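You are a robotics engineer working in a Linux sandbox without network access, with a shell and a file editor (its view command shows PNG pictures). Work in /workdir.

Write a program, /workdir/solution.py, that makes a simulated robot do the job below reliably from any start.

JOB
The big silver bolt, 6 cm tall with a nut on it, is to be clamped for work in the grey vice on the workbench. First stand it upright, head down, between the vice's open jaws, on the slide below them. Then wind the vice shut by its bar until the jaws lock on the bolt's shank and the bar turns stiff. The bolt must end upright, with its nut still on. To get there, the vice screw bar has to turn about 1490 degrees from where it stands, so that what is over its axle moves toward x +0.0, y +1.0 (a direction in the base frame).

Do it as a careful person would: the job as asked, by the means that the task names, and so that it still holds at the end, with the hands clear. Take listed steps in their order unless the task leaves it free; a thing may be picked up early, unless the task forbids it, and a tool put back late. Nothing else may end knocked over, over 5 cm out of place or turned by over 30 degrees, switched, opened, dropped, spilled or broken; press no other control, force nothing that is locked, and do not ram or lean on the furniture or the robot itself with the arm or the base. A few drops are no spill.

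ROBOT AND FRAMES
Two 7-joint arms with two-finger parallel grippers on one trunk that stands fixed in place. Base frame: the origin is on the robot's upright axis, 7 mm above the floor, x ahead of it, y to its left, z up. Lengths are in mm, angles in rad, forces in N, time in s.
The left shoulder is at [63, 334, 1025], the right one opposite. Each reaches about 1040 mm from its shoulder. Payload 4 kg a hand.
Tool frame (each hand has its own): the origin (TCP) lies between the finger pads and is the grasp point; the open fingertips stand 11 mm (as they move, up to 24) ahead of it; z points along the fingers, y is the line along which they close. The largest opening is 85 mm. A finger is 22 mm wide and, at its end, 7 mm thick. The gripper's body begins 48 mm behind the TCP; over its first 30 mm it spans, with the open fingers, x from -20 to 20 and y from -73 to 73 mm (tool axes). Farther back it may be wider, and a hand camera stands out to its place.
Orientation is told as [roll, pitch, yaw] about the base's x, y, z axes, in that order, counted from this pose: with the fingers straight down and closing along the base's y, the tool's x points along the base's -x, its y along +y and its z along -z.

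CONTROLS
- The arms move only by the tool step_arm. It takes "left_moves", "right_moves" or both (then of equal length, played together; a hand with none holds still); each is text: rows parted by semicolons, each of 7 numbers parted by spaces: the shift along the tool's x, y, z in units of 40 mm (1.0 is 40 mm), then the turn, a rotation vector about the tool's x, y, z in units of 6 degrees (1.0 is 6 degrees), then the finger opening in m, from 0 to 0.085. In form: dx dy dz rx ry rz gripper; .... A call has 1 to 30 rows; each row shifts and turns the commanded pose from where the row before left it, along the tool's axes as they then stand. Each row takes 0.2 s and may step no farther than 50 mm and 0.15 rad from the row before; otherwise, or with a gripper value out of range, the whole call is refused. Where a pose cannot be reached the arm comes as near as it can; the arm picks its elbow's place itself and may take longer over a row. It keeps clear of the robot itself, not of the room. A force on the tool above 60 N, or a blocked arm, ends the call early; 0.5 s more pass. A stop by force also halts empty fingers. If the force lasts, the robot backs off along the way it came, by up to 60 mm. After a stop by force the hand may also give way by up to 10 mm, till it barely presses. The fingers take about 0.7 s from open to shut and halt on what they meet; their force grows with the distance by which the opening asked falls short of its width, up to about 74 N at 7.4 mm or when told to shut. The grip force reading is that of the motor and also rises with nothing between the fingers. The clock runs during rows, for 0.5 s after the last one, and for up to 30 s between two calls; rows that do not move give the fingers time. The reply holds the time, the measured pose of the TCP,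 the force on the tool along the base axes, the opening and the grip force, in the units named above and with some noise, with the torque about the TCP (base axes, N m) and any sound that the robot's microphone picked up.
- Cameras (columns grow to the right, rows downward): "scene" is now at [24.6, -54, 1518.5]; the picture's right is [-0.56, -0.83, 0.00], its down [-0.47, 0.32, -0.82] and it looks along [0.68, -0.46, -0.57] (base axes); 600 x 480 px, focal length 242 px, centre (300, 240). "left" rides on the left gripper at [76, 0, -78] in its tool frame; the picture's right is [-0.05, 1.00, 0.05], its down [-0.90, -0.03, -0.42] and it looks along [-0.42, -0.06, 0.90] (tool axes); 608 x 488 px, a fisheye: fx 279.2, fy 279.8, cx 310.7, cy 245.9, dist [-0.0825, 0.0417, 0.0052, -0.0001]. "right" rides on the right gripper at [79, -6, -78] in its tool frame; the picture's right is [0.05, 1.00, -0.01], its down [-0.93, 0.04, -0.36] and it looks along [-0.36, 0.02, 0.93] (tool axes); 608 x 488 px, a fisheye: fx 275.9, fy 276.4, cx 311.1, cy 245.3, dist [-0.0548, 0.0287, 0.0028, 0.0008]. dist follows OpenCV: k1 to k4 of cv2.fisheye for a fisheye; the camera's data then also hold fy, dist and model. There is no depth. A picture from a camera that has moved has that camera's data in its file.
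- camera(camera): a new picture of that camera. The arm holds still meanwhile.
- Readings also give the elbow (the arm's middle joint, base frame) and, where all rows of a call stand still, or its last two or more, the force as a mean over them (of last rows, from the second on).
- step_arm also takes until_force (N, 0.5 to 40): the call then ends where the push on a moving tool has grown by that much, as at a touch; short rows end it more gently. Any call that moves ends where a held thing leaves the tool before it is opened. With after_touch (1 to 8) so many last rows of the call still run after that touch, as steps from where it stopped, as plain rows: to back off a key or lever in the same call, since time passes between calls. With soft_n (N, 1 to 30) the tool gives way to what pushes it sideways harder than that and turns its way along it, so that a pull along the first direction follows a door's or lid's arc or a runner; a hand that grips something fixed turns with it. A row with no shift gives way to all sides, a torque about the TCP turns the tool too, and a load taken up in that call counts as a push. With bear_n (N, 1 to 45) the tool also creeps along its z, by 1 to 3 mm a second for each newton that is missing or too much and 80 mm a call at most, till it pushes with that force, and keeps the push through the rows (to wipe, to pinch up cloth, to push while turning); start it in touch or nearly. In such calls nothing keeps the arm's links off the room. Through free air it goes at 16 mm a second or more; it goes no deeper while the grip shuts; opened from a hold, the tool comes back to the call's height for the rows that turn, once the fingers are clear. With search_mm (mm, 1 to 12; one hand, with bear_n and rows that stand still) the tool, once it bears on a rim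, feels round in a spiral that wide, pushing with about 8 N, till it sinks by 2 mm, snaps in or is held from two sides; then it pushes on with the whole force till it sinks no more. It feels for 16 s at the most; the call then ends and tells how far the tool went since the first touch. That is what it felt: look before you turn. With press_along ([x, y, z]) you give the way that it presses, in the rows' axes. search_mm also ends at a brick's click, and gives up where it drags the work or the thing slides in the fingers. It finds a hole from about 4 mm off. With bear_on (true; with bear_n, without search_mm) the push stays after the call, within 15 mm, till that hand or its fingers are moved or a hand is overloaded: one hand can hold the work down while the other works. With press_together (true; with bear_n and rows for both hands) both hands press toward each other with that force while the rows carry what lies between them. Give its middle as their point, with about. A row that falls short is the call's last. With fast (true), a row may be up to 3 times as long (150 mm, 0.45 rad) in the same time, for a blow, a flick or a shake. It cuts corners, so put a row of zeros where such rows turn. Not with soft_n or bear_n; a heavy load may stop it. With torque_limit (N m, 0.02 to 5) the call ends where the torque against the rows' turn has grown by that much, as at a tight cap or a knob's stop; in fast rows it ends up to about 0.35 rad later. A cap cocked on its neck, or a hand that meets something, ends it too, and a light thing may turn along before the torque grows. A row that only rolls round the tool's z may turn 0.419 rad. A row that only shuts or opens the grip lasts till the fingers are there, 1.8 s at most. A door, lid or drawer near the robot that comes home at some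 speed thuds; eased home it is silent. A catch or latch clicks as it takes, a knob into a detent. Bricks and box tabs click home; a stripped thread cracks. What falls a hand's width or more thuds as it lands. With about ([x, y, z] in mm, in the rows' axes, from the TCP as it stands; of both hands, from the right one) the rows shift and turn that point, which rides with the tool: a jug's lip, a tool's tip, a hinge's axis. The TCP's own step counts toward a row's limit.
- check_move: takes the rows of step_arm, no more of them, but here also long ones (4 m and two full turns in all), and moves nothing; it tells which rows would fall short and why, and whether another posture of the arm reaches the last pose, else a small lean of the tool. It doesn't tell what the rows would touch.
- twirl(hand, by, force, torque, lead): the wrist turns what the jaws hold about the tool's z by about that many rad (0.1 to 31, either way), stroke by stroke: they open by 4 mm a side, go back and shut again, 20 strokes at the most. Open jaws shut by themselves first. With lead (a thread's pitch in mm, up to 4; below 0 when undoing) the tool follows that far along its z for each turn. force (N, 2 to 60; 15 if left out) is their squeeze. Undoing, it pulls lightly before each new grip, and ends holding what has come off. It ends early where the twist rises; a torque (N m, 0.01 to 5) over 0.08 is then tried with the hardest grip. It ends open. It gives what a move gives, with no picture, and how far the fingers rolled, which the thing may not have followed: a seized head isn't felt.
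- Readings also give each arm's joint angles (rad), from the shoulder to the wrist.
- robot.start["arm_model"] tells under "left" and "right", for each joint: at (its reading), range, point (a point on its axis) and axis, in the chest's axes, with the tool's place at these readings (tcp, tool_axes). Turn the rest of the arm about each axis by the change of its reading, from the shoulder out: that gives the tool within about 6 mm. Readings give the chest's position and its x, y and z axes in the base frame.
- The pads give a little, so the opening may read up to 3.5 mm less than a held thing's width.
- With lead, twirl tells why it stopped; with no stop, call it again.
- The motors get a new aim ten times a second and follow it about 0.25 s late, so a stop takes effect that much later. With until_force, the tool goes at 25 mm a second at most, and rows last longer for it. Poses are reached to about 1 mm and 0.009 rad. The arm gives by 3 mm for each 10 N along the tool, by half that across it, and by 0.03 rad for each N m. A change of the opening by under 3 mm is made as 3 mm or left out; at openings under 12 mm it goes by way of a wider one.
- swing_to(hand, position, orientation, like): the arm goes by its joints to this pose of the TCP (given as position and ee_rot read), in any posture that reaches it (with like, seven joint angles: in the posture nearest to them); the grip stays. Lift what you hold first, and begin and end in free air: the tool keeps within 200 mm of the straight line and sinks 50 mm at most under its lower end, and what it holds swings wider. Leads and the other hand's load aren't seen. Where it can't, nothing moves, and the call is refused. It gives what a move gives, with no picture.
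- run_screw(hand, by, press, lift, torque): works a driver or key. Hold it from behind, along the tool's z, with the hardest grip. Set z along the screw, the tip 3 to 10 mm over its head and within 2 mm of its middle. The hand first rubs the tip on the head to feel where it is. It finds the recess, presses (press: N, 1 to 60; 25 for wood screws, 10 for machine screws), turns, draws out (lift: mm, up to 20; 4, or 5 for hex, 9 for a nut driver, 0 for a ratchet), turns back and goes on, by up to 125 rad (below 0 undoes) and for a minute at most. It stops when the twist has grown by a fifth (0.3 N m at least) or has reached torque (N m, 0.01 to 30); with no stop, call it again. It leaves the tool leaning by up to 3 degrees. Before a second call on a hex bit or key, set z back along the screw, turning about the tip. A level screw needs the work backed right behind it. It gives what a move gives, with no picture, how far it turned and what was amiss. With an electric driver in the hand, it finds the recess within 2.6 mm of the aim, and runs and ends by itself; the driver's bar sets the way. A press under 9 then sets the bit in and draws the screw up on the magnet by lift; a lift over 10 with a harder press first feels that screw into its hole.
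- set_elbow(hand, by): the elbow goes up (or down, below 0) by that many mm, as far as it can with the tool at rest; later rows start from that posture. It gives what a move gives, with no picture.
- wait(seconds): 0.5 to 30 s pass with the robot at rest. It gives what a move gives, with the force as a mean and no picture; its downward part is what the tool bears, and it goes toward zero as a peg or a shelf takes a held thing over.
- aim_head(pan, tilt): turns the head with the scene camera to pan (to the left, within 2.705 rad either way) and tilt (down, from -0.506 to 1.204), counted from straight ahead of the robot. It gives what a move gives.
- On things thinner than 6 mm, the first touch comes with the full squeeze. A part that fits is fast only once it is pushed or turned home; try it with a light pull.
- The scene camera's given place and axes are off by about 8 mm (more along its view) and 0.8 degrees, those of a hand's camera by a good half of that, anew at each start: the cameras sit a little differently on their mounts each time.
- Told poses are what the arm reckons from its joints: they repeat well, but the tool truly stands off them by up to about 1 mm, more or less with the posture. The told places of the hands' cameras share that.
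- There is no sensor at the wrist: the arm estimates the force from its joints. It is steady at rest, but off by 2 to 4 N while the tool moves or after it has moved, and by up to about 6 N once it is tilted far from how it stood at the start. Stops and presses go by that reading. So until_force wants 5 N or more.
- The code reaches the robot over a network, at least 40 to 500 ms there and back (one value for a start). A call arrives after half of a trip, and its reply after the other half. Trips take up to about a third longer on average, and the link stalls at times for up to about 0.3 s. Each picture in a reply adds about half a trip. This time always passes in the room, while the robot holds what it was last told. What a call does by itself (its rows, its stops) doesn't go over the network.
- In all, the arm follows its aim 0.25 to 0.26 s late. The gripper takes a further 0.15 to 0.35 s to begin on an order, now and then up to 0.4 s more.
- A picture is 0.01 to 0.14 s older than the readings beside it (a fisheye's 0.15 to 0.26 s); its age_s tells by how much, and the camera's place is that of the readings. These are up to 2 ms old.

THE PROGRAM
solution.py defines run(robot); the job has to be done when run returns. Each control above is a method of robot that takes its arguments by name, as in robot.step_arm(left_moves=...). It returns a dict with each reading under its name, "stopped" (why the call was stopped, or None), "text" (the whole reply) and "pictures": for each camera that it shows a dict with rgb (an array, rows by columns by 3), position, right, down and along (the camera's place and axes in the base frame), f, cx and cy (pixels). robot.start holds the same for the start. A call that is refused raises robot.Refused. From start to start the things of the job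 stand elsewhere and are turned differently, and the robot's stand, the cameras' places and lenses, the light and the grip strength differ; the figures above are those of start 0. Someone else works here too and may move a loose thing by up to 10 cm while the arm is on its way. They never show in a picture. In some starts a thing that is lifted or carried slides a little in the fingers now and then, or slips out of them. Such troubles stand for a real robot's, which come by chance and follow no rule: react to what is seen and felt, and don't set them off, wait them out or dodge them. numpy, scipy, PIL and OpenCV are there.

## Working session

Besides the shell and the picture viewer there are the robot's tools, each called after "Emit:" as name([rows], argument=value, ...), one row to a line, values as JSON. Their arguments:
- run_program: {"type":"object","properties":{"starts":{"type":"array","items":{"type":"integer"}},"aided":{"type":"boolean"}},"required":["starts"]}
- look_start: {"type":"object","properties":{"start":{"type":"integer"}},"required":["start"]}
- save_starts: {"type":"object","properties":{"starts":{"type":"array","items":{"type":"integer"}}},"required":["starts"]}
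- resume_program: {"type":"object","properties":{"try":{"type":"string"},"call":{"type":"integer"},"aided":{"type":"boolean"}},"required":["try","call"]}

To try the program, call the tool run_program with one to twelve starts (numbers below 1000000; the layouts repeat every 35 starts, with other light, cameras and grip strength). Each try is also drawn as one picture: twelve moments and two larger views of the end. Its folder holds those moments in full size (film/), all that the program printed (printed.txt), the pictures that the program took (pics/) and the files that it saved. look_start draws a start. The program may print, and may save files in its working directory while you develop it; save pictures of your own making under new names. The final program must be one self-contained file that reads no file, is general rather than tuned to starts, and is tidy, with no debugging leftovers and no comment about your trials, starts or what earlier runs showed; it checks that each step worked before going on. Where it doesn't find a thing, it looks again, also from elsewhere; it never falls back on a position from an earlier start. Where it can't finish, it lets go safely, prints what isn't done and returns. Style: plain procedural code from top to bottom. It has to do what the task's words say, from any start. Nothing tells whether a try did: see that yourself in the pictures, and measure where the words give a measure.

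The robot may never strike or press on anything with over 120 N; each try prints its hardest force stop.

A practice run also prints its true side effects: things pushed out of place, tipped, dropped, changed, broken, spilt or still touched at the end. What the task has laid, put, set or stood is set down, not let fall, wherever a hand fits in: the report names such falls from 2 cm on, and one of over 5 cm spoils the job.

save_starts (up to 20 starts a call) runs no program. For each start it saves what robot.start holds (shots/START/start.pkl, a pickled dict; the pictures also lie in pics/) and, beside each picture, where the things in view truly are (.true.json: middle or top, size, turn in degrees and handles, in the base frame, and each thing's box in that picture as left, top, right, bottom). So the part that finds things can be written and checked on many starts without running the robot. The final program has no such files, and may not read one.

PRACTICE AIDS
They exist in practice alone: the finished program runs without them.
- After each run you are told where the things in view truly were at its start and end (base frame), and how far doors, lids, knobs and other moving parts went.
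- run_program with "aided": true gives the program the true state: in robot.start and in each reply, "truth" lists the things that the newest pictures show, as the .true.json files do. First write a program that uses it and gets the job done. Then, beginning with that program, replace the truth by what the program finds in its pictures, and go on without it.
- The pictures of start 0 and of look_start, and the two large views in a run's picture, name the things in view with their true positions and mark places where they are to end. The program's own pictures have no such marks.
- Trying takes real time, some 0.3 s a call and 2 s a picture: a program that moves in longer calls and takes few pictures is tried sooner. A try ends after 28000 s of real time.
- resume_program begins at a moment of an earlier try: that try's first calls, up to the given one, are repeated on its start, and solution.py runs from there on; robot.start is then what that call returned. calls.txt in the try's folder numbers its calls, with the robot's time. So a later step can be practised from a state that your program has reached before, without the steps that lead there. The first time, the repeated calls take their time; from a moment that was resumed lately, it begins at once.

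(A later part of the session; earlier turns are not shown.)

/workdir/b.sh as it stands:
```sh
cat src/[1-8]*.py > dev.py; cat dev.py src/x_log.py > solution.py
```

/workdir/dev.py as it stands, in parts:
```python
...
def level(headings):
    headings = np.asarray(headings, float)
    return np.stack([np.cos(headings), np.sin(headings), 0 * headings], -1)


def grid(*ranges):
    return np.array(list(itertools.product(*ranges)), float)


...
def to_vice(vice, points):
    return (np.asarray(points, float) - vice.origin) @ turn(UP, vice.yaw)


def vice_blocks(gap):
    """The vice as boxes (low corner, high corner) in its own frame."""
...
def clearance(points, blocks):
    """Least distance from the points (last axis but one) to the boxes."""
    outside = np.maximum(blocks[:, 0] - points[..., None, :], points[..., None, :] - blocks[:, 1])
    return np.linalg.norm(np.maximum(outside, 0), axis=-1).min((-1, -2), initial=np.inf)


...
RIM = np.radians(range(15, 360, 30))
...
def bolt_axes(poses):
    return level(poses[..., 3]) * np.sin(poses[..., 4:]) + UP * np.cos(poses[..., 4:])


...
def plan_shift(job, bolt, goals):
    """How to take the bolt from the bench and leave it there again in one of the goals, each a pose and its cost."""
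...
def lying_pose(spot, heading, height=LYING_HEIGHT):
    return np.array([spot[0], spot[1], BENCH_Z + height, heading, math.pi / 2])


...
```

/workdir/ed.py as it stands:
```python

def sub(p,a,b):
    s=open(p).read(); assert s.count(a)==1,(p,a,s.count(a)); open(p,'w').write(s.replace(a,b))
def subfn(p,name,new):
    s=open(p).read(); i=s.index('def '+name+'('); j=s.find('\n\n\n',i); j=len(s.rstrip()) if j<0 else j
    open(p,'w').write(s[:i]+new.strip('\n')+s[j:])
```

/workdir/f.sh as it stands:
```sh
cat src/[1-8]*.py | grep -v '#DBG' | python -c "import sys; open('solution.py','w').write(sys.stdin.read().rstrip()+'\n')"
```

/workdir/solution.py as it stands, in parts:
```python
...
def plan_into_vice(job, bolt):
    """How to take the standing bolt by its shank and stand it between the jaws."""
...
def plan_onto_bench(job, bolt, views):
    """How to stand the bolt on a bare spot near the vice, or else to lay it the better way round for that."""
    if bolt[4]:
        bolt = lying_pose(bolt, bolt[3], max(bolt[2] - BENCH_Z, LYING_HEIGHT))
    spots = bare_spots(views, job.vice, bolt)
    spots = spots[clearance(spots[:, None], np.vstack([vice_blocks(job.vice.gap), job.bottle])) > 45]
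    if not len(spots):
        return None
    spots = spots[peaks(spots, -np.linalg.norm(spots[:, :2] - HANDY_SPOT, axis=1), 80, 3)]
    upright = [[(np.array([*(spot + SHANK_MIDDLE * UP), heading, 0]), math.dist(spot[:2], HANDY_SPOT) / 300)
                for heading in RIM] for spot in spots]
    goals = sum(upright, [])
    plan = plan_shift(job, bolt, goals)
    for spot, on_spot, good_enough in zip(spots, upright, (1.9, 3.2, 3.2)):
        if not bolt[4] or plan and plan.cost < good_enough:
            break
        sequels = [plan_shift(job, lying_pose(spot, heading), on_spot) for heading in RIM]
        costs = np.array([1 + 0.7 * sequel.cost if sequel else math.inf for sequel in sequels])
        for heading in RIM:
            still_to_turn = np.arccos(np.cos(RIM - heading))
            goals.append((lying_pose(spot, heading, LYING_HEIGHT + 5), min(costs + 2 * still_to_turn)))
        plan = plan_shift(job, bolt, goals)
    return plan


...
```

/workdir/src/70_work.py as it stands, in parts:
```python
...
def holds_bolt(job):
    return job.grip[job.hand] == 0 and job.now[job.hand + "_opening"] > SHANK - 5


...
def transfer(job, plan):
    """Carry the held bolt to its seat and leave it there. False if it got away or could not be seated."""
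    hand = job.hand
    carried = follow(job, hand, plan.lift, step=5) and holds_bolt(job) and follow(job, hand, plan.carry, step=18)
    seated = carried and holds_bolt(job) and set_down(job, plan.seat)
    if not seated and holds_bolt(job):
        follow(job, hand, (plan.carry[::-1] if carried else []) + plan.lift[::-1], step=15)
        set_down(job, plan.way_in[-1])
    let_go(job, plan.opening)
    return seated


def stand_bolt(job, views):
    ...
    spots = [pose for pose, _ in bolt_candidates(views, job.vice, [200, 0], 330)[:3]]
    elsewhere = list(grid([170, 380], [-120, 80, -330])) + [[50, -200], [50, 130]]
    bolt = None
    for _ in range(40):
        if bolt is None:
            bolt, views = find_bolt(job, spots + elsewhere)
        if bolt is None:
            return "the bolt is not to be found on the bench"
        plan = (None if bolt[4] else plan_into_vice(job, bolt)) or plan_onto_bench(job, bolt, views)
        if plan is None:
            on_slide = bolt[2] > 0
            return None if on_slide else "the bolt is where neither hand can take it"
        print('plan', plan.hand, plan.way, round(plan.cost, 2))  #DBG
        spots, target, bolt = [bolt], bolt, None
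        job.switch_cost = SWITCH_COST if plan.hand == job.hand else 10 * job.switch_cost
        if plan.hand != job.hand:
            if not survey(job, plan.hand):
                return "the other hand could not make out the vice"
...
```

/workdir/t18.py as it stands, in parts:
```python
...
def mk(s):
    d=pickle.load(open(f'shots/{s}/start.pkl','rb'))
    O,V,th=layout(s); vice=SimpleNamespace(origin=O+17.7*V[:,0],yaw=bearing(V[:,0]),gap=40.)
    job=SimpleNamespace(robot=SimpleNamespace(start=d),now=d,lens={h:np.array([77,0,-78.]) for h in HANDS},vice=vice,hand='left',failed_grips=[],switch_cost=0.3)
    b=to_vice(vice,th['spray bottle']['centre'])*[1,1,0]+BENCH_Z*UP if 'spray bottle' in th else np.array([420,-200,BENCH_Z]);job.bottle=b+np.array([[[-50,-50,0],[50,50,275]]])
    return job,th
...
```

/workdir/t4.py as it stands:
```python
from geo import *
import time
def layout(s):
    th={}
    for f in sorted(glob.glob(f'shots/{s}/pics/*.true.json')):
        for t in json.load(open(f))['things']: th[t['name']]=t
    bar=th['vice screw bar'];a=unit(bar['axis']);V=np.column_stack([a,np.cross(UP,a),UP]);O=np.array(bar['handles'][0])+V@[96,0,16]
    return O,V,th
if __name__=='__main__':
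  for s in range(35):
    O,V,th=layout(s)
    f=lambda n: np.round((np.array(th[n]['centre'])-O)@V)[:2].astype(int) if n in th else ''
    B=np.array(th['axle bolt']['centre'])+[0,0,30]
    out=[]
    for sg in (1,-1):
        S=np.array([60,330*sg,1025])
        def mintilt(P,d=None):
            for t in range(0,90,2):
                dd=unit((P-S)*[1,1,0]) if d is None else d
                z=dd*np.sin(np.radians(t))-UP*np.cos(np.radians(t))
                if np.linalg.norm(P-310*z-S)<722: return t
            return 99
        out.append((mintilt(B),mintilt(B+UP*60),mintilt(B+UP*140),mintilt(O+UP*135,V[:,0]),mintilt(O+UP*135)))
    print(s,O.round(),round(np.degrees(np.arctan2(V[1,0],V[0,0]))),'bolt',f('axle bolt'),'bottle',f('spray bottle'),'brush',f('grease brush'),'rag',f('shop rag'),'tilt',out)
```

Emit:
run_program(starts=[105,142,179,216,253,290,327,364,401,438,475,512])

```text
start 105: the program ran to its end; ended at 388 s after 138 calls; force stops 0; side effects: none; picture: runs/021_start105/film.png
truly, at the start (base frame, mm): axle bolt middle [705.0, -515.0, 883.0], turned 45.0 degrees; vice screw bar middle [426.0, -410.0, 899.0], turned to 2280.0 degrees (shut 0.0, open 200.0); vice jaw middle [523.0, -411.0, 915.0], slid to 38.0 (shut 0.0, open 80.0)
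truly, at the end (base frame, mm): axle bolt middle [531.0, -412.0, 945.0], turned 44.0 degrees; vice jaws top [520.0, -411.0, 915.0], turned -91.0 degrees; vice screw bar middle [452.0, -410.0, 899.0], turned to 702.2 degrees (shut 0.0, open 200.0)
truly, parts that move: vice screw bar turns from 0 (shut) to 200 (open) degrees: 2280 at the start, 702.2 to 2280 on the way, 702.2 at the end; vice jaw slides from 0 (shut) to 80 (open) mm: 38 at the start, 11.7 to 38 on the way, 11.7 at the end; spray bottle trigger turns from 0 (shut) to 20 (open) degrees: -0 at the start, -0 to -0 on the way, -0 at the end; cleaner power switch turns from -9 (shut) to 9 (open) degrees: -9 at the start, -9 to -9 on the way, -9 at the end; cleaner start button slides from 0 (shut) to 2 (open) mm: -0 at the start, -0 to -0 on the way, -0 at the end; cleaner timer dial turns from 0 (shut) to 180 (open) degrees: 0 at the start, 0 to 0 on the way, 0 at the end
Done: the bolt stands clamped in the vice.

start 142: the program ran to its end; ended at 442 s after 163 calls; force stops 0; side effects: none; picture: runs/021_start142/film.png
truly, at the start (base frame, mm): axle bolt middle [754.0, 84.0, 884.0], turned -107.0 degrees; vice jaws top [524.0, -36.0, 916.0], turned -47.0 degrees; vice screw bar middle [455.0, -101.0, 900.0], turned to 2280.0 degrees (shut 0.0, open 200.0); vice jaw middle [526.0, -34.0, 917.0], slid to 38.0 (shut 0.0, open 80.0); axle nut middle [754.0, 84.0, 871.0], turned -107.0 degrees
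truly, at the end (base frame, mm): axle bolt middle [532.0, -28.0, 946.0], turned -92.0 degrees; vice jaws top [524.0, -36.0, 916.0], turned -47.0 degrees; vice screw bar middle [474.0, -83.0, 900.0], turned to 702.2 degrees (shut 0.0, open 200.0)
truly, parts that move: vice screw bar turns from 0 (shut) to 200 (open) degrees: 2280 at the start, 702.2 to 2280 on the way, 702.2 at the end; vice jaw slides from 0 (shut) to 80 (open) mm: 38 at the start, 11.7 to 38 on the way, 11.7 at the end; spray bottle trigger turns from 0 (shut) to 20 (open) degrees: -0 at the start, -0 to -0 on the way, -0 at the end; cleaner power switch turns from -9 (shut) to 9 (open) degrees: -9 at the start, -9 to -9 on the way, -9 at the end; cleaner start button slides from 0 (shut) to 2 (open) mm: -0 at the start, -0 to -0 on the way, -0 at the end; cleaner timer dial turns from 0 (shut) to 180 (open) degrees: 0 at the start, 0 to 0 on the way, 0 at the end
Done: the bolt stands clamped in the vice.

start 179: the program ran to its end; ended at 386 s after 138 calls; force stops 0; side effects: none; picture: runs/021_start179/film.png
truly, at the start (base frame, mm): axle bolt middle [541.0, -123.0, 882.0], turned -122.0 degrees; vice screw bar middle [401.0, 80.0, 898.0], turned to 2280.0 degrees (shut 0.0, open 200.0); vice jaw middle [498.0, 76.0, 915.0], slid to 38.0 (shut 0.0, open 80.0); axle nut middle [541.0, -123.0, 869.0], turned -122.0 degrees; scouring pad middle [610.0, -289.0, 857.0]
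truly, at the end (base frame, mm): axle bolt middle [506.0, 75.0, 944.0], turned -107.0 degrees; vice screw bar middle [427.0, 79.0, 898.0], turned to 702.2 degrees (shut 0.0, open 200.0)
truly, parts that move: vice screw bar turns from 0 (shut) to 200 (open) degrees: 2280 at the start, 702.2 to 2280 on the way, 702.2 at the end; vice jaw slides from 0 (shut) to 80 (open) mm: 38 at the start, 11.7 to 38 on the way, 11.7 at the end; spray bottle trigger turns from 0 (shut) to 20 (open) degrees: -0 at the start, -0 to -0 on the way, -0 at the end; parts scale tare button slides from 0 (shut) to 2 (open) mm: -0 at the start, -0 to -0 on the way, -0 at the end; cleaner power switch turns from -9 (shut) to 9 (open) degrees: -9 at the start, -9 to -9 on the way, -9 at the end
Done: the bolt stands clamped in the vice.

start 216: the program ran to its end; ended at 463 s after 177 calls; force stops 0; side effects: none; picture: runs/021_start216/film.png
truly, at the start (base frame, mm): axle bolt middle [619.0, -130.0, 892.0], turned -136.0 degrees; vice screw bar middle [605.0, 103.0, 908.0], turned to 2280.0 degrees (shut 0.0, open 200.0); axle nut middle [619.0, -130.0, 879.0], turned -136.0 degrees; vice jaw middle [681.0, 41.0, 925.0], slid to 38.0 (shut 0.0, open 80.0); scouring pad middle [552.0, -318.0, 867.0]; grease brush middle [760.0, -236.0, 871.0], turned -77.0 degrees
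truly, at the end (base frame, mm): axle bolt middle [687.0, 36.0, 954.0], turned -144.0 degrees; vice screw bar middle [626.0, 86.0, 908.0], turned to 703.0 degrees (shut 0.0, open 200.0)
truly, parts that move: vice screw bar turns from 0 (shut) to 200 (open) degrees: 2280 at the start, 703 to 2280 on the way, 703 at the end; vice jaw slides from 0 (shut) to 80 (open) mm: 38 at the start, 11.7 to 38 on the way, 11.7 at the end; spray bottle trigger turns from 0 (shut) to 20 (open) degrees: -0 at the start, -0 to -0 on the way, -0 at the end; cleaner power switch turns from -9 (shut) to 9 (open) degrees: -9 at the start, -9 to -9 on the way, -9 at the end; cleaner start button slides from 0 (shut) to 2 (open) mm: -0 at the start, -0 to -0 on the way, -0 at the end; cleaner timer dial turns from 0 (shut) to 180 (open) degrees: 0 at the start, 0 to 0 on the way, 0 at the end; cleaner lid turns from 0 (shut) to 105 (open) degrees: -0 at the start, -0 to -0 on the way, -0 at the end
Done: the bolt stands clamped in the vice.

start 253: the program ran to its end; ended at 370 s after 137 calls; force stops 0; side effects: none; picture: runs/021_start253/film.png
truly, at the start (base frame, mm): axle bolt middle [765.0, -20.0, 886.0], turned 177.0 degrees; vice screw bar middle [455.0, 15.0, 902.0], turned to 2280.0 degrees (shut 0.0, open 200.0); vice jaw middle [553.0, 14.0, 919.0], slid to 38.0 (shut 0.0, open 80.0); scouring pad middle [676.0, -347.0, 861.0]; grease brush middle [774.0, -171.0, 865.0], turned -1.0 degrees
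truly, at the end (base frame, mm): axle bolt middle [561.0, 14.0, 948.0], turned -165.0 degrees; vice screw bar middle [482.0, 14.0, 902.0], turned to 702.3 degrees (shut 0.0, open 200.0)
truly, parts that move: vice screw bar turns from 0 (shut) to 200 (open) degrees: 2280 at the start, 702.3 to 2280 on the way, 702.3 at the end; vice jaw slides from 0 (shut) to 80 (open) mm: 38 at the start, 11.7 to 38 on the way, 11.7 at the end; spray bottle trigger turns from 0 (shut) to 20 (open) degrees: -0 at the start, -0 to -0 on the way, -0 at the end; cleaner power switch turns from -9 (shut) to 9 (open) degrees: -9 at the start, -9 to -9 on the way, -9 at the end; cleaner start button slides from 0 (shut) to 2 (open) mm: -0 at the start, -0 to -0 on the way, -0 at the end
Done: the bolt stands clamped in the vice.

start 290: the program ran to its end; ended at 448 s after 153 calls; force stops 0; side effects: none; picture: runs/021_start290/film.png
truly, at the start (base frame, mm): axle bolt middle [863.0, -489.0, 883.0], turned 71.0 degrees; vice jaws top [559.0, -367.0, 915.0], turned -86.0 degrees; vice screw bar middle [465.0, -373.0, 899.0], turned to 2280.0 degrees (shut 0.0, open 200.0); vice jaw middle [562.0, -367.0, 915.0], slid to 38.0 (shut 0.0, open 80.0); scouring pad middle [710.0, -718.0, 858.0]
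truly, at the end (base frame, mm): axle bolt middle [570.0, -366.0, 945.0], turned 79.0 degrees; vice jaws top [559.0, -367.0, 915.0], turned -86.0 degrees; vice screw bar middle [491.0, -371.0, 899.0], turned to 702.1 degrees (shut 0.0, open 200.0)
truly, parts that move: vice screw bar turns from 0 (shut) to 200 (open) degrees: 2280 at the start, 702.1 to 2280 on the way, 702.1 at the end; vice jaw slides from 0 (shut) to 80 (open) mm: 38 at the start, 11.7 to 38 on the way, 11.7 at the end; spray bottle trigger turns from 0 (shut) to 20 (open) degrees: -0 at the start, -0 to -0 on the way, -0 at the end; cleaner power switch turns from -9 (shut) to 9 (open) degrees: -9 at the start, -9 to -9 on the way, -9 at the end; cleaner start button slides from 0 (shut) to 2 (open) mm: -0 at the start, -0 to -0 on the way, -0 at the end; cleaner timer dial turns from 0 (shut) to 180 (open) degrees: 0 at the start, 0 to 0 on the way, 0 at the end; cleaner lid turns from 0 (shut) to 105 (open) degrees: -0 at the start, -0 to -0 on the way, -0 at the end
Done: the bolt stands clamped in the vice.

start 327: the program ran to its end; ended at 502 s after 176 calls; force stops 0; side effects: none; picture: runs/021_start327/film.png
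truly, at the start (base frame, mm): axle bolt middle [665.0, -110.0, 886.0], turned 168.0 degrees; vice jaws top [679.0, 57.0, 918.0], turned -135.0 degrees; vice screw bar middle [613.0, 124.0, 902.0], turned to 2280.0 degrees (shut 0.0, open 200.0); parts scale middle [450.0, -667.0, 865.0], turned -83.0 degrees; parts scale tare button middle [371.0, -732.0, 875.0], slid to -0.0 (shut 0.0, open 2.0); cleaner timer dial middle [661.0, -589.0, 919.0], turned to 0.0 degrees (shut 0.0, open 180.0); cleaner start button middle [715.0, -551.0, 914.0], slid to -0.0 (shut 0.0, open 2.0); cleaner lid middle [769.0, -626.0, 1032.0], turned to -0.0 degrees (shut 0.0, open 105.0); cleaner power switch middle [750.0, -514.0, 916.0], turned to -9.0 degrees (shut -9.0, open 9.0); ultrasonic cleaner middle [770.0, -627.0, 941.0], turned -135.0 degrees; steel parts dish middle [658.0, -826.0, 877.0], turned -135.0 degrees; grease tin middle [704.0, -439.0, 876.0], turned -140.0 degrees; channel bracket middle [451.0, -919.0, 874.0], turned 59.0 degrees; stepped clamp middle [339.0, -912.0, 862.0], turned -13.0 degrees; scouring pad middle [516.0, -288.0, 861.0]; vice jaw middle [681.0, 55.0, 919.0], slid to 38.0 (shut 0.0, open 80.0)
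truly, at the end (base frame, mm): axle bolt middle [687.0, 49.0, 948.0], turned -180.0 degrees; vice screw bar middle [631.0, 105.0, 902.0], turned to 702.7 degrees (shut 0.0, open 200.0)
truly, parts that move: vice screw bar turns from 0 (shut) to 200 (open) degrees: 2280 at the start, 702.7 to 2280 on the way, 702.7 at the end; parts scale tare button slides from 0 (shut) to 2 (open) mm: -0 at the start, -0 to -0 on the way, -0 at the end; cleaner timer dial turns from 0 (shut) to 180 (open) degrees: 0 at the start, 0 to 0 on the way, 0 at the end; cleaner start button slides from 0 (shut) to 2 (open) mm: -0 at the start, -0 to -0 on the way, -0 at the end; cleaner lid turns from 0 (shut) to 105 (open) degrees: -0 at the start, -0 to -0 on the way, -0 at the end; cleaner power switch turns from -9 (shut) to 9 (open) degrees: -9 at the start, -9 to -9 on the way, -9 at the end; vice jaw slides from 0 (shut) to 80 (open) mm: 38 at the start, 11.7 to 38 on the way, 11.7 at the end; spray bottle trigger turns from 0 (shut) to 20 (open) degrees: -0 at the start, -0 to -0 on the way, -0 at the end
Done: the bolt stands clamped in the vice.

start 364: the program ran to its end; ended at 935 s after 367 calls; force stops 0; side effects: none; picture: runs/021_start364/film.png
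truly, at the start (base frame, mm): axle bolt middle [511.0, 639.0, 895.0], turned -172.0 degrees; vice jaws top [420.0, 412.0, 927.0], turned -5.0 degrees; vice screw bar middle [412.0, 318.0, 911.0], turned to 2280.0 degrees (shut 0.0, open 200.0); vice jaw middle [421.0, 415.0, 927.0], slid to 38.0 (shut 0.0, open 80.0); axle nut middle [511.0, 639.0, 881.0], turned -172.0 degrees
truly, at the end (base frame, mm): axle bolt middle [421.0, 423.0, 957.0], turned 40.0 degrees; vice jaws top [420.0, 412.0, 927.0], turned -5.0 degrees; vice screw bar middle [415.0, 344.0, 911.0], turned to 701.7 degrees (shut 0.0, open 200.0)
truly, parts that move: vice screw bar turns from 0 (shut) to 200 (open) degrees: 2280 at the start, 701.7 to 2280 on the way, 701.7 at the end; vice jaw slides from 0 (shut) to 80 (open) mm: 38 at the start, 11.7 to 38 on the way, 11.7 at the end; spray bottle trigger turns from 0 (shut) to 20 (open) degrees: -0 at the start, -0 to -0 on the way, -0 at the end; cleaner power switch turns from -9 (shut) to 9 (open) degrees: -9 at the start, -9 to -9 on the way, -9 at the end; cleaner start button slides from 0 (shut) to 2 (open) mm: -0 at the start, -0 to -0 on the way, -0 at the end; cleaner timer dial turns from 0 (shut) to 180 (open) degrees: 0 at the start, 0 to 0 on the way, 0 at the end
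Done: the bolt stands clamped in the vice.

start 401: the program ran to its end; ended at 427 s after 140 calls; force stops 0; side effects: none; picture: runs/021_start401/film.png
truly, at the start (base frame, mm): axle bolt middle [509.0, -177.0, 890.0], turned 10.0 degrees; vice jaws top [524.0, -19.0, 922.0], turned -137.0 degrees; vice screw bar middle [460.0, 50.0, 906.0], turned to 2280.0 degrees (shut 0.0, open 200.0); vice jaw middle [526.0, -21.0, 922.0], slid to 38.0 (shut 0.0, open 80.0); axle nut middle [509.0, -177.0, 876.0], turned 10.0 degrees; scouring pad middle [348.0, -358.0, 865.0]; grease brush middle [549.0, -387.0, 868.0], turned -32.0 degrees
truly, at the end (base frame, mm): axle bolt middle [531.0, -27.0, 952.0], turned 28.0 degrees; vice jaws top [524.0, -19.0, 922.0], turned -137.0 degrees; vice screw bar middle [478.0, 31.0, 906.0], turned to 702.7 degrees (shut 0.0, open 200.0)
truly, parts that move: vice screw bar turns from 0 (shut) to 200 (open) degrees: 2280 at the start, 702.7 to 2280 on the way, 702.7 at the end; vice jaw slides from 0 (shut) to 80 (open) mm: 38 at the start, 11.7 to 38 on the way, 11.7 at the end; spray bottle trigger turns from 0 (shut) to 20 (open) degrees: -0 at the start, -0 to -0 on the way, -0 at the end; cleaner power switch turns from -9 (shut) to 9 (open) degrees: -9 at the start, -9 to -9 on the way, -9 at the end; cleaner start button slides from 0 (shut) to 2 (open) mm: -0 at the start, -0 to -0 on the way, -0 at the end; cleaner timer dial turns from 0 (shut) to 180 (open) degrees: 0 at the start, 0 to 0 on the way, 0 at the end; cleaner lid turns from 0 (shut) to 105 (open) degrees: -0 at the start, -0 to -0 on the way, -0 at the end; parts scale tare button slides from 0 (shut) to 2 (open) mm: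 -0 at the start, -0 to -0 on the way, -0 at the end
Done: the bolt stands clamped in the vice.

start 438: the program ran to its end; ended at 1044 s after 381 calls; force stops 0; side effects: none; picture: runs/021_start438/film.png
truly, at the start (base frame, mm): axle bolt middle [623.0, 150.0, 890.0], turned -165.0 degrees; vice jaws top [434.0, 45.0, 922.0], turned -39.0 degrees; vice screw bar middle [375.0, -29.0, 906.0], turned to 2280.0 degrees (shut 0.0, open 200.0); ink pad middle [509.0, 718.0, 967.0], turned -17.0 degrees; pivot plate card middle [404.0, 821.0, 960.0], turned 5.0 degrees; vice jaw middle [436.0, 47.0, 923.0], slid to 38.0 (shut 0.0, open 80.0); rubber stamp middle [552.0, 791.0, 999.0], turned -6.0 degrees; link rod card middle [279.0, 888.0, 960.0], turned -44.0 degrees; top tool cabinet drawer middle [346.0, 859.0, 873.0], slid to 0.0 (shut 0.0, open 375.0); second tool cabinet drawer middle [346.0, 859.0, 779.0], slid to 0.0 (shut 0.0, open 375.0)
truly, at the end (base frame, mm): axle bolt middle [441.0, 53.0, 952.0], turned -24.0 degrees; vice screw bar middle [391.0, -8.0, 906.0], turned to 701.7 degrees (shut 0.0, open 200.0)
truly, parts that move: vice screw bar turns from 0 (shut) to 200 (open) degrees: 2280 at the start, 701.7 to 2280 on the way, 701.7 at the end; vice jaw slides from 0 (shut) to 80 (open) mm: 38 at the start, 11.7 to 38 on the way, 11.7 at the end; top tool cabinet drawer slides from 0 (shut) to 375 (open) mm: 0 at the start, 0 to 0 on the way, 0 at the end; second tool cabinet drawer slides from 0 (shut) to 375 (open) mm: 0 at the start, 0 to 0 on the way, 0 at the end; spray bottle trigger turns from 0 (shut) to 20 (open) degrees: -0 at the start, -0 to -0 on the way, -0 at the end; cleaner power switch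 turns from -9 (shut) to 9 (open) degrees: -9 at the start, -9 to -9 on the way, -9 at the end; cleaner start button slides from 0 (shut) to 2 (open) mm: -0 at the start, -0 to -0 on the way, -0 at the end; cleaner timer dial turns from 0 (shut) to 180 (open) degrees: 0 at the start, 0 to 0 on the way, 0 at the end
Done: the bolt stands clamped in the vice.

start 475: the program ran to its end; ended at 469 s after 169 calls; force stops 0; side effects: none; picture: runs/021_start475/film.png
truly, at the start (base frame, mm): axle bolt middle [497.0, -199.0, 884.0], turned -98.0 degrees; vice jaws top [410.0, -62.0, 916.0], turned -131.0 degrees; vice screw bar middle [339.0, 0.0, 900.0], turned to 2280.0 degrees (shut 0.0, open 200.0); spray bottle trigger middle [485.0, -389.0, 1079.0], turned to -0.0 degrees (shut 0.0, open 20.0); vice jaw middle [412.0, -64.0, 917.0], slid to 38.0 (shut 0.0, open 80.0); spray bottle middle [482.0, -425.0, 989.0], turned -95.0 degrees; axle nut middle [497.0, -199.0, 871.0], turned -98.0 degrees; grease brush middle [337.0, -276.0, 862.0], turned -48.0 degrees; scouring pad middle [268.0, -417.0, 859.0]; grease tin middle [423.0, -538.0, 874.0], turned -142.0 degrees
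truly, at the end (base frame, mm): axle bolt middle [418.0, -70.0, 946.0], turned -86.0 degrees; vice jaws top [410.0, -62.0, 916.0], turned -131.0 degrees; vice screw bar middle [359.0, -17.0, 900.0], turned to 702.0 degrees (shut 0.0, open 200.0)
truly, parts that move: vice screw bar turns from 0 (shut) to 200 (open) degrees: 2280 at the start, 702 to 2280 on the way, 702 at the end; spray bottle trigger turns from 0 (shut) to 20 (open) degrees: -0 at the start, -0 to -0 on the way, -0 at the end; vice jaw slides from 0 (shut) to 80 (open) mm: 38 at the start, 11.7 to 38 on the way, 11.7 at the end; parts scale tare button slides from 0 (shut) to 2 (open) mm: -0 at the start, -0 to -0 on the way, -0 at the end; cleaner timer dial turns from 0 (shut) to 180 (open) degrees: 0 at the start, 0 to 0 on the way, 0 at the end; cleaner power switch turns from -9 (shut) to 9 (open) degrees: -9 at the start, -9 to -9 on the way, -9 at the end; cleaner start button slides from 0 (shut) to 2 (open) mm: -0 at the start, -0 to -0 on the way, -0 at the end
Done: the bolt stands clamped in the vice.

start 512: the program ran to its end; ended at 383 s after 141 calls; force stops 0; side effects: none; picture: runs/021_start512/film.png
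truly, at the start (base frame, mm): axle bolt middle [641.0, -582.0, 885.0], turned -10.0 degrees; vice jaws top [462.0, -447.0, 917.0], turned -92.0 degrees; vice screw bar middle [368.0, -443.0, 901.0], turned to 2280.0 degrees (shut 0.0, open 200.0); vice jaw middle [465.0, -447.0, 917.0], slid to 38.0 (shut 0.0, open 80.0); axle nut middle [641.0, -582.0, 872.0], turned -10.0 degrees
truly, at the end (base frame, mm): axle bolt middle [473.0, -446.0, 947.0], turned -17.0 degrees; vice jaws top [462.0, -447.0, 917.0], turned -92.0 degrees; vice screw bar middle [394.0, -444.0, 901.0], turned to 702.1 degrees (shut 0.0, open 200.0)
truly, parts that move: vice screw bar turns from 0 (shut) to 200 (open) degrees: 2280 at the start, 702.1 to 2280 on the way, 702.1 at the end; vice jaw slides from 0 (shut) to 80 (open) mm: 38 at the start, 11.7 to 38 on the way, 11.7 at the end; spray bottle trigger turns from 0 (shut) to 20 (open) degrees: -0 at the start, -0 to -0 on the way, -0 at the end; cleaner power switch turns from -9 (shut) to 9 (open) degrees: -9 at the start, -9 to -9 on the way, -9 at the end; cleaner start button slides from 0 (shut) to 2 (open) mm: -0 at the start, -0 to -0 on the way, -0 at the end; cleaner timer dial turns from 0 (shut) to 180 (open) degrees: 0 at the start, 0 to 0 on the way, 0 at the end
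Done: the bolt stands clamped in the vice.
```

```bash
cd /workdir && cp solution.py final_021.py; ls runs/021_start364 runs/021_start364/film | tr '\n' ' '; tail -2 runs/021_start364/calls.txt | cut -c1-200; for d in runs/021*; do echo -n "${d#*start}:$(grep -c 'left the tool' $d/calls.txt) "; done; python - <<'E'
import glob,cv2,numpy as np
ims=[]
for d in sorted(glob.glob('runs/021*')):
    f=sorted(glob.glob(d+'/pics/*.png')+glob.glob(d+'/pics/*.jpg'))[-1]; im=cv2.imread(f)[70:330,180:440]; im=cv2.resize(im,(230,230)); cv2.putText(im,d[-3:],(3,14),0,.5,(0,0,255),1); ims.append(im)
cv2.imwrite('v/a.png',np.vstack([np.hstack(ims[i:i+6]) for i in (0,6)]))
E
```

```text
runs/021_start364: calls.txt film film.png pics printed.txt solution.py  runs/021_start364/film: 00_0s.png 01_35s.png 02_75s.png 03_110s.png 04_164s.png 05_207s.png 06_294s.png 07_366s.png 08_513s.png 09_641s.png 10_846s.png 11_935s.png 366 931.8 s step_arm
367 934.6 s step_arm
105:0 142:0 179:0 216:0 253:0 290:0 327:0 364:0 401:0 438:0 475:0 512:0 
```

View /workdir/runs/021_start364/film.png

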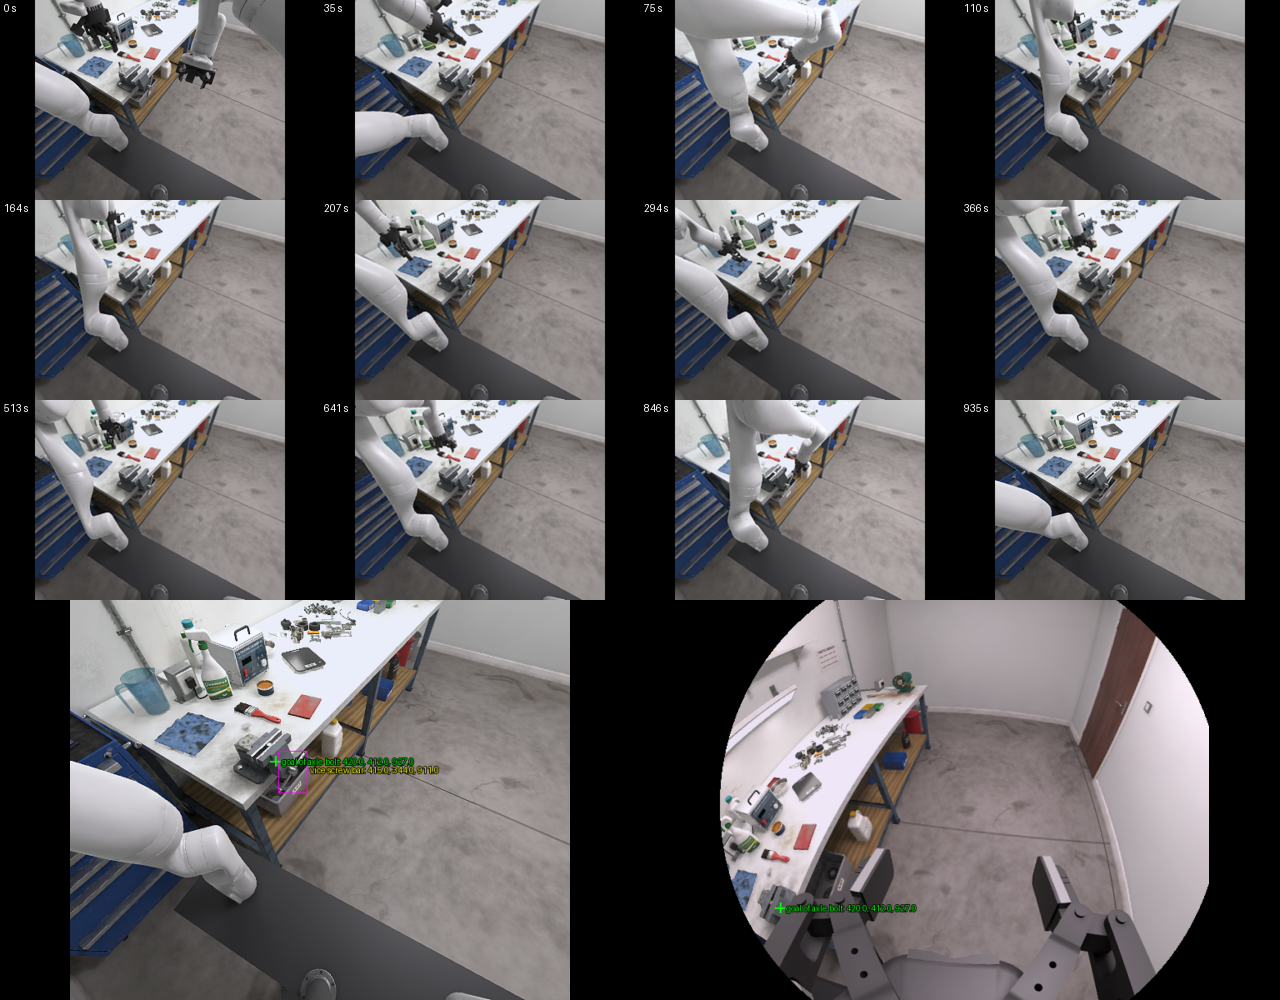

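View /workdir/v/a.png

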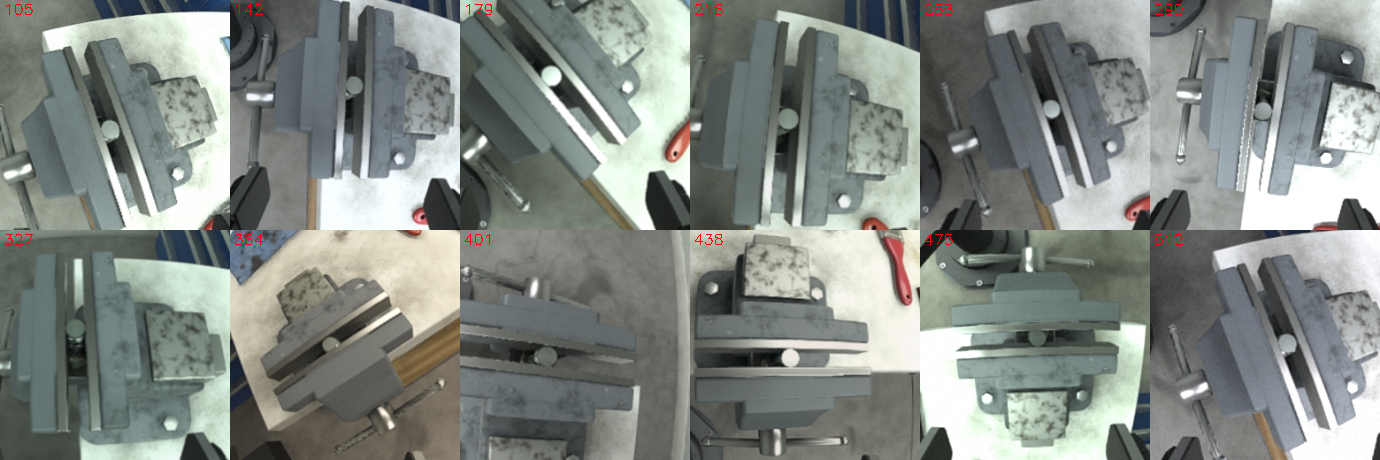

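```bash
cd /workdir && cat > pm.py <<'E'
import glob,cv2,numpy as np,sys
ims=[]
for d in sys.argv[1:]:
    F=sorted(glob.glob(f'runs/{d}/pics/*.png')+glob.glob(f'runs/{d}/pics/*.jpg'))
    for k in range(10,len(F)-12,3):
        im=cv2.resize(cv2.imread(F[k])[150:350,205:405],(125,125),interpolation=cv2.INTER_AREA); cv2.putText(im,f'{d[-3:]} {k}',(3,12),0,.4,(0,0,255),1); ims.append(im)
while len(ims)%10: ims.append(ims[0]*0)
cv2.imwrite('v/a.png',np.vstack([np.hstack(ims[i:i+10]) for i in range(0,len(ims),10)]))
E
python pm.py 021_start364 021_start438; tail -4 l.txt | sed 's/array//g; s/  */ /g' | cut -c1-160
```

```text
18 [183. -81. -32.] SSSENL 38 [] 
22 [ 165. -131. -32.] LNLSSS 9 [] 
27 [ 215. -101. -32.] NSSSS- 44 [([ 401. , -132.9, -51. , 0.1, 1.6])] [ 420. -200. 76.]
32 [225. -17. -32.] LSLSSS 66 [] 
```

View /workdir/v/a.png

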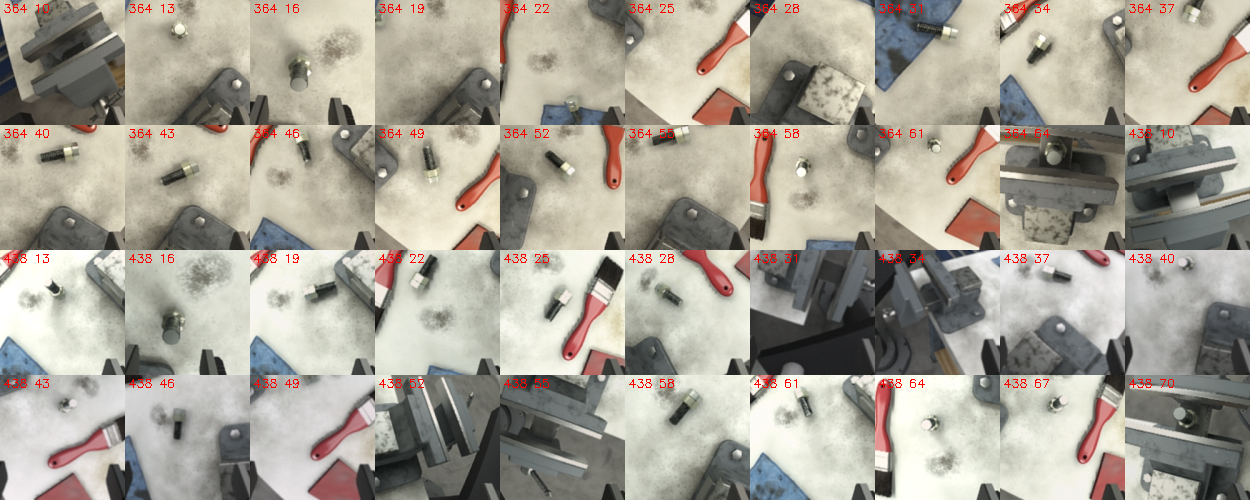

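```bash
cd /workdir && cat > t27.py <<'E'
from t18 import *
def cases(s,n=3):
    rng=np.random.default_rng(s); job,th=mk(s);b=to_vice(job.vice,th['axle bolt']['centre']);out=[]
    while len(out)<n:
        c=b[:2] if len(out)<2 else np.array([170,-130])
        pose=np.r_[c+rng.uniform(30,170)*level(rng.uniform(0,6.3))[:2],-51,rng.uniform(0,6.3),1.57]
        g=min(clearance(pose[:3]+bolt_axes(pose)*grid([h]),vice_blocks(40))-r for h,r in((-30,14),(11,8)))
        if 0<g<4 and pose[0]>20: out.append(pose)
    return job,out
if __name__=='__main__':
  for s in map(int,sys.argv[1:]):
    job,C=cases(s);r='';bad=[]
    for pose in C:
        p=plan_shift(job,pose,[(lying_pose([170,-140],h,16),0) for h in RIM])
        r+='-' if p is None else 'E' if p.width>40 else 'N' if p.width>20 else 'S'
        if p is None: bad.append((int(pose[0]),int(pose[1]),int(math.degrees(pose[3]))))
    print(s,r,*bad,flush=True)
E
(timeout 560 python t27.py $(seq 0 17) > l.txt & timeout 560 python t27.py $(seq 18 34) > s.txt; wait; cat l.txt s.txt | tr '\n' ';')
```

```text
0 -NN (135, 6, 242);1 S-- (110, -96, 11) (131, -57, 258);2 -SN (136, -14, 272);3 SNS;4 SNN;5 SSE;6 NNS;7 --- (150, -116, 317) (131, -78, 260) (105, -110, 340);8 SSS;9 S-S (134, 38, 91);10 -NS (127, -75, 66);11 SNS;12 NNS;13 SNS;14 SNS;15 SSS;16 SNS;17 N-- (135, -90, 132) (41, -123, 309);18 ENS;19 NNS;20 -NS (150, 0, 65);21 NS- (149, 23, 299);22 -NN (47, -100, 356);23 NS- (152, -14, 298);24 -NS (134, -51, 106);25 N-S (137, -22, 276);26 -NS (136, -59, 123);27 SSS;28 S-S (136, 22, 124);29 ESN;30 NNS;31 -SS (137, 60, 225);32 NS- (135, 0, 88);33 ENS;34 NSN;
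```

```bash
cd /workdir && python - <<'E'
from ed import *
W='src/70_work.py'
sub(W,'''    if not seated and holds_bolt(job):
''','''    if not holds_bolt(job):
        print("The bolt slipped out of the fingers.")
    elif not seated:
        print("The bolt could not be set down, so it is put back.")
''')
sub(W,'''        plan = (None if bolt[4] else plan_into_vice(job, bolt)) or plan_onto_bench(job, bolt, views)
''','''        if bolt[4]:
            print("The bolt lies on its side and has to be stood up first.")
            plan = plan_onto_bench(job, bolt, views)
        else:
            plan = plan_into_vice(job, bolt) or plan_onto_bench(job, bolt, views)
''')
E
sh b.sh; sh f.sh; awk 'length>120' solution.py; python -c "import solution"; grep -n 'print(\|open(\|truth\|DBG' solution.py
```

```text
1043:        print("The bolt slipped out of the fingers.")
1045:        print("The bolt could not be set down, so it is put back.")
1063:            print("The bolt lies on its side and has to be stood up first.")
1172:    print(f"Not done: {trouble}." if trouble else "Done: the bolt stands clamped in the vice.")
```

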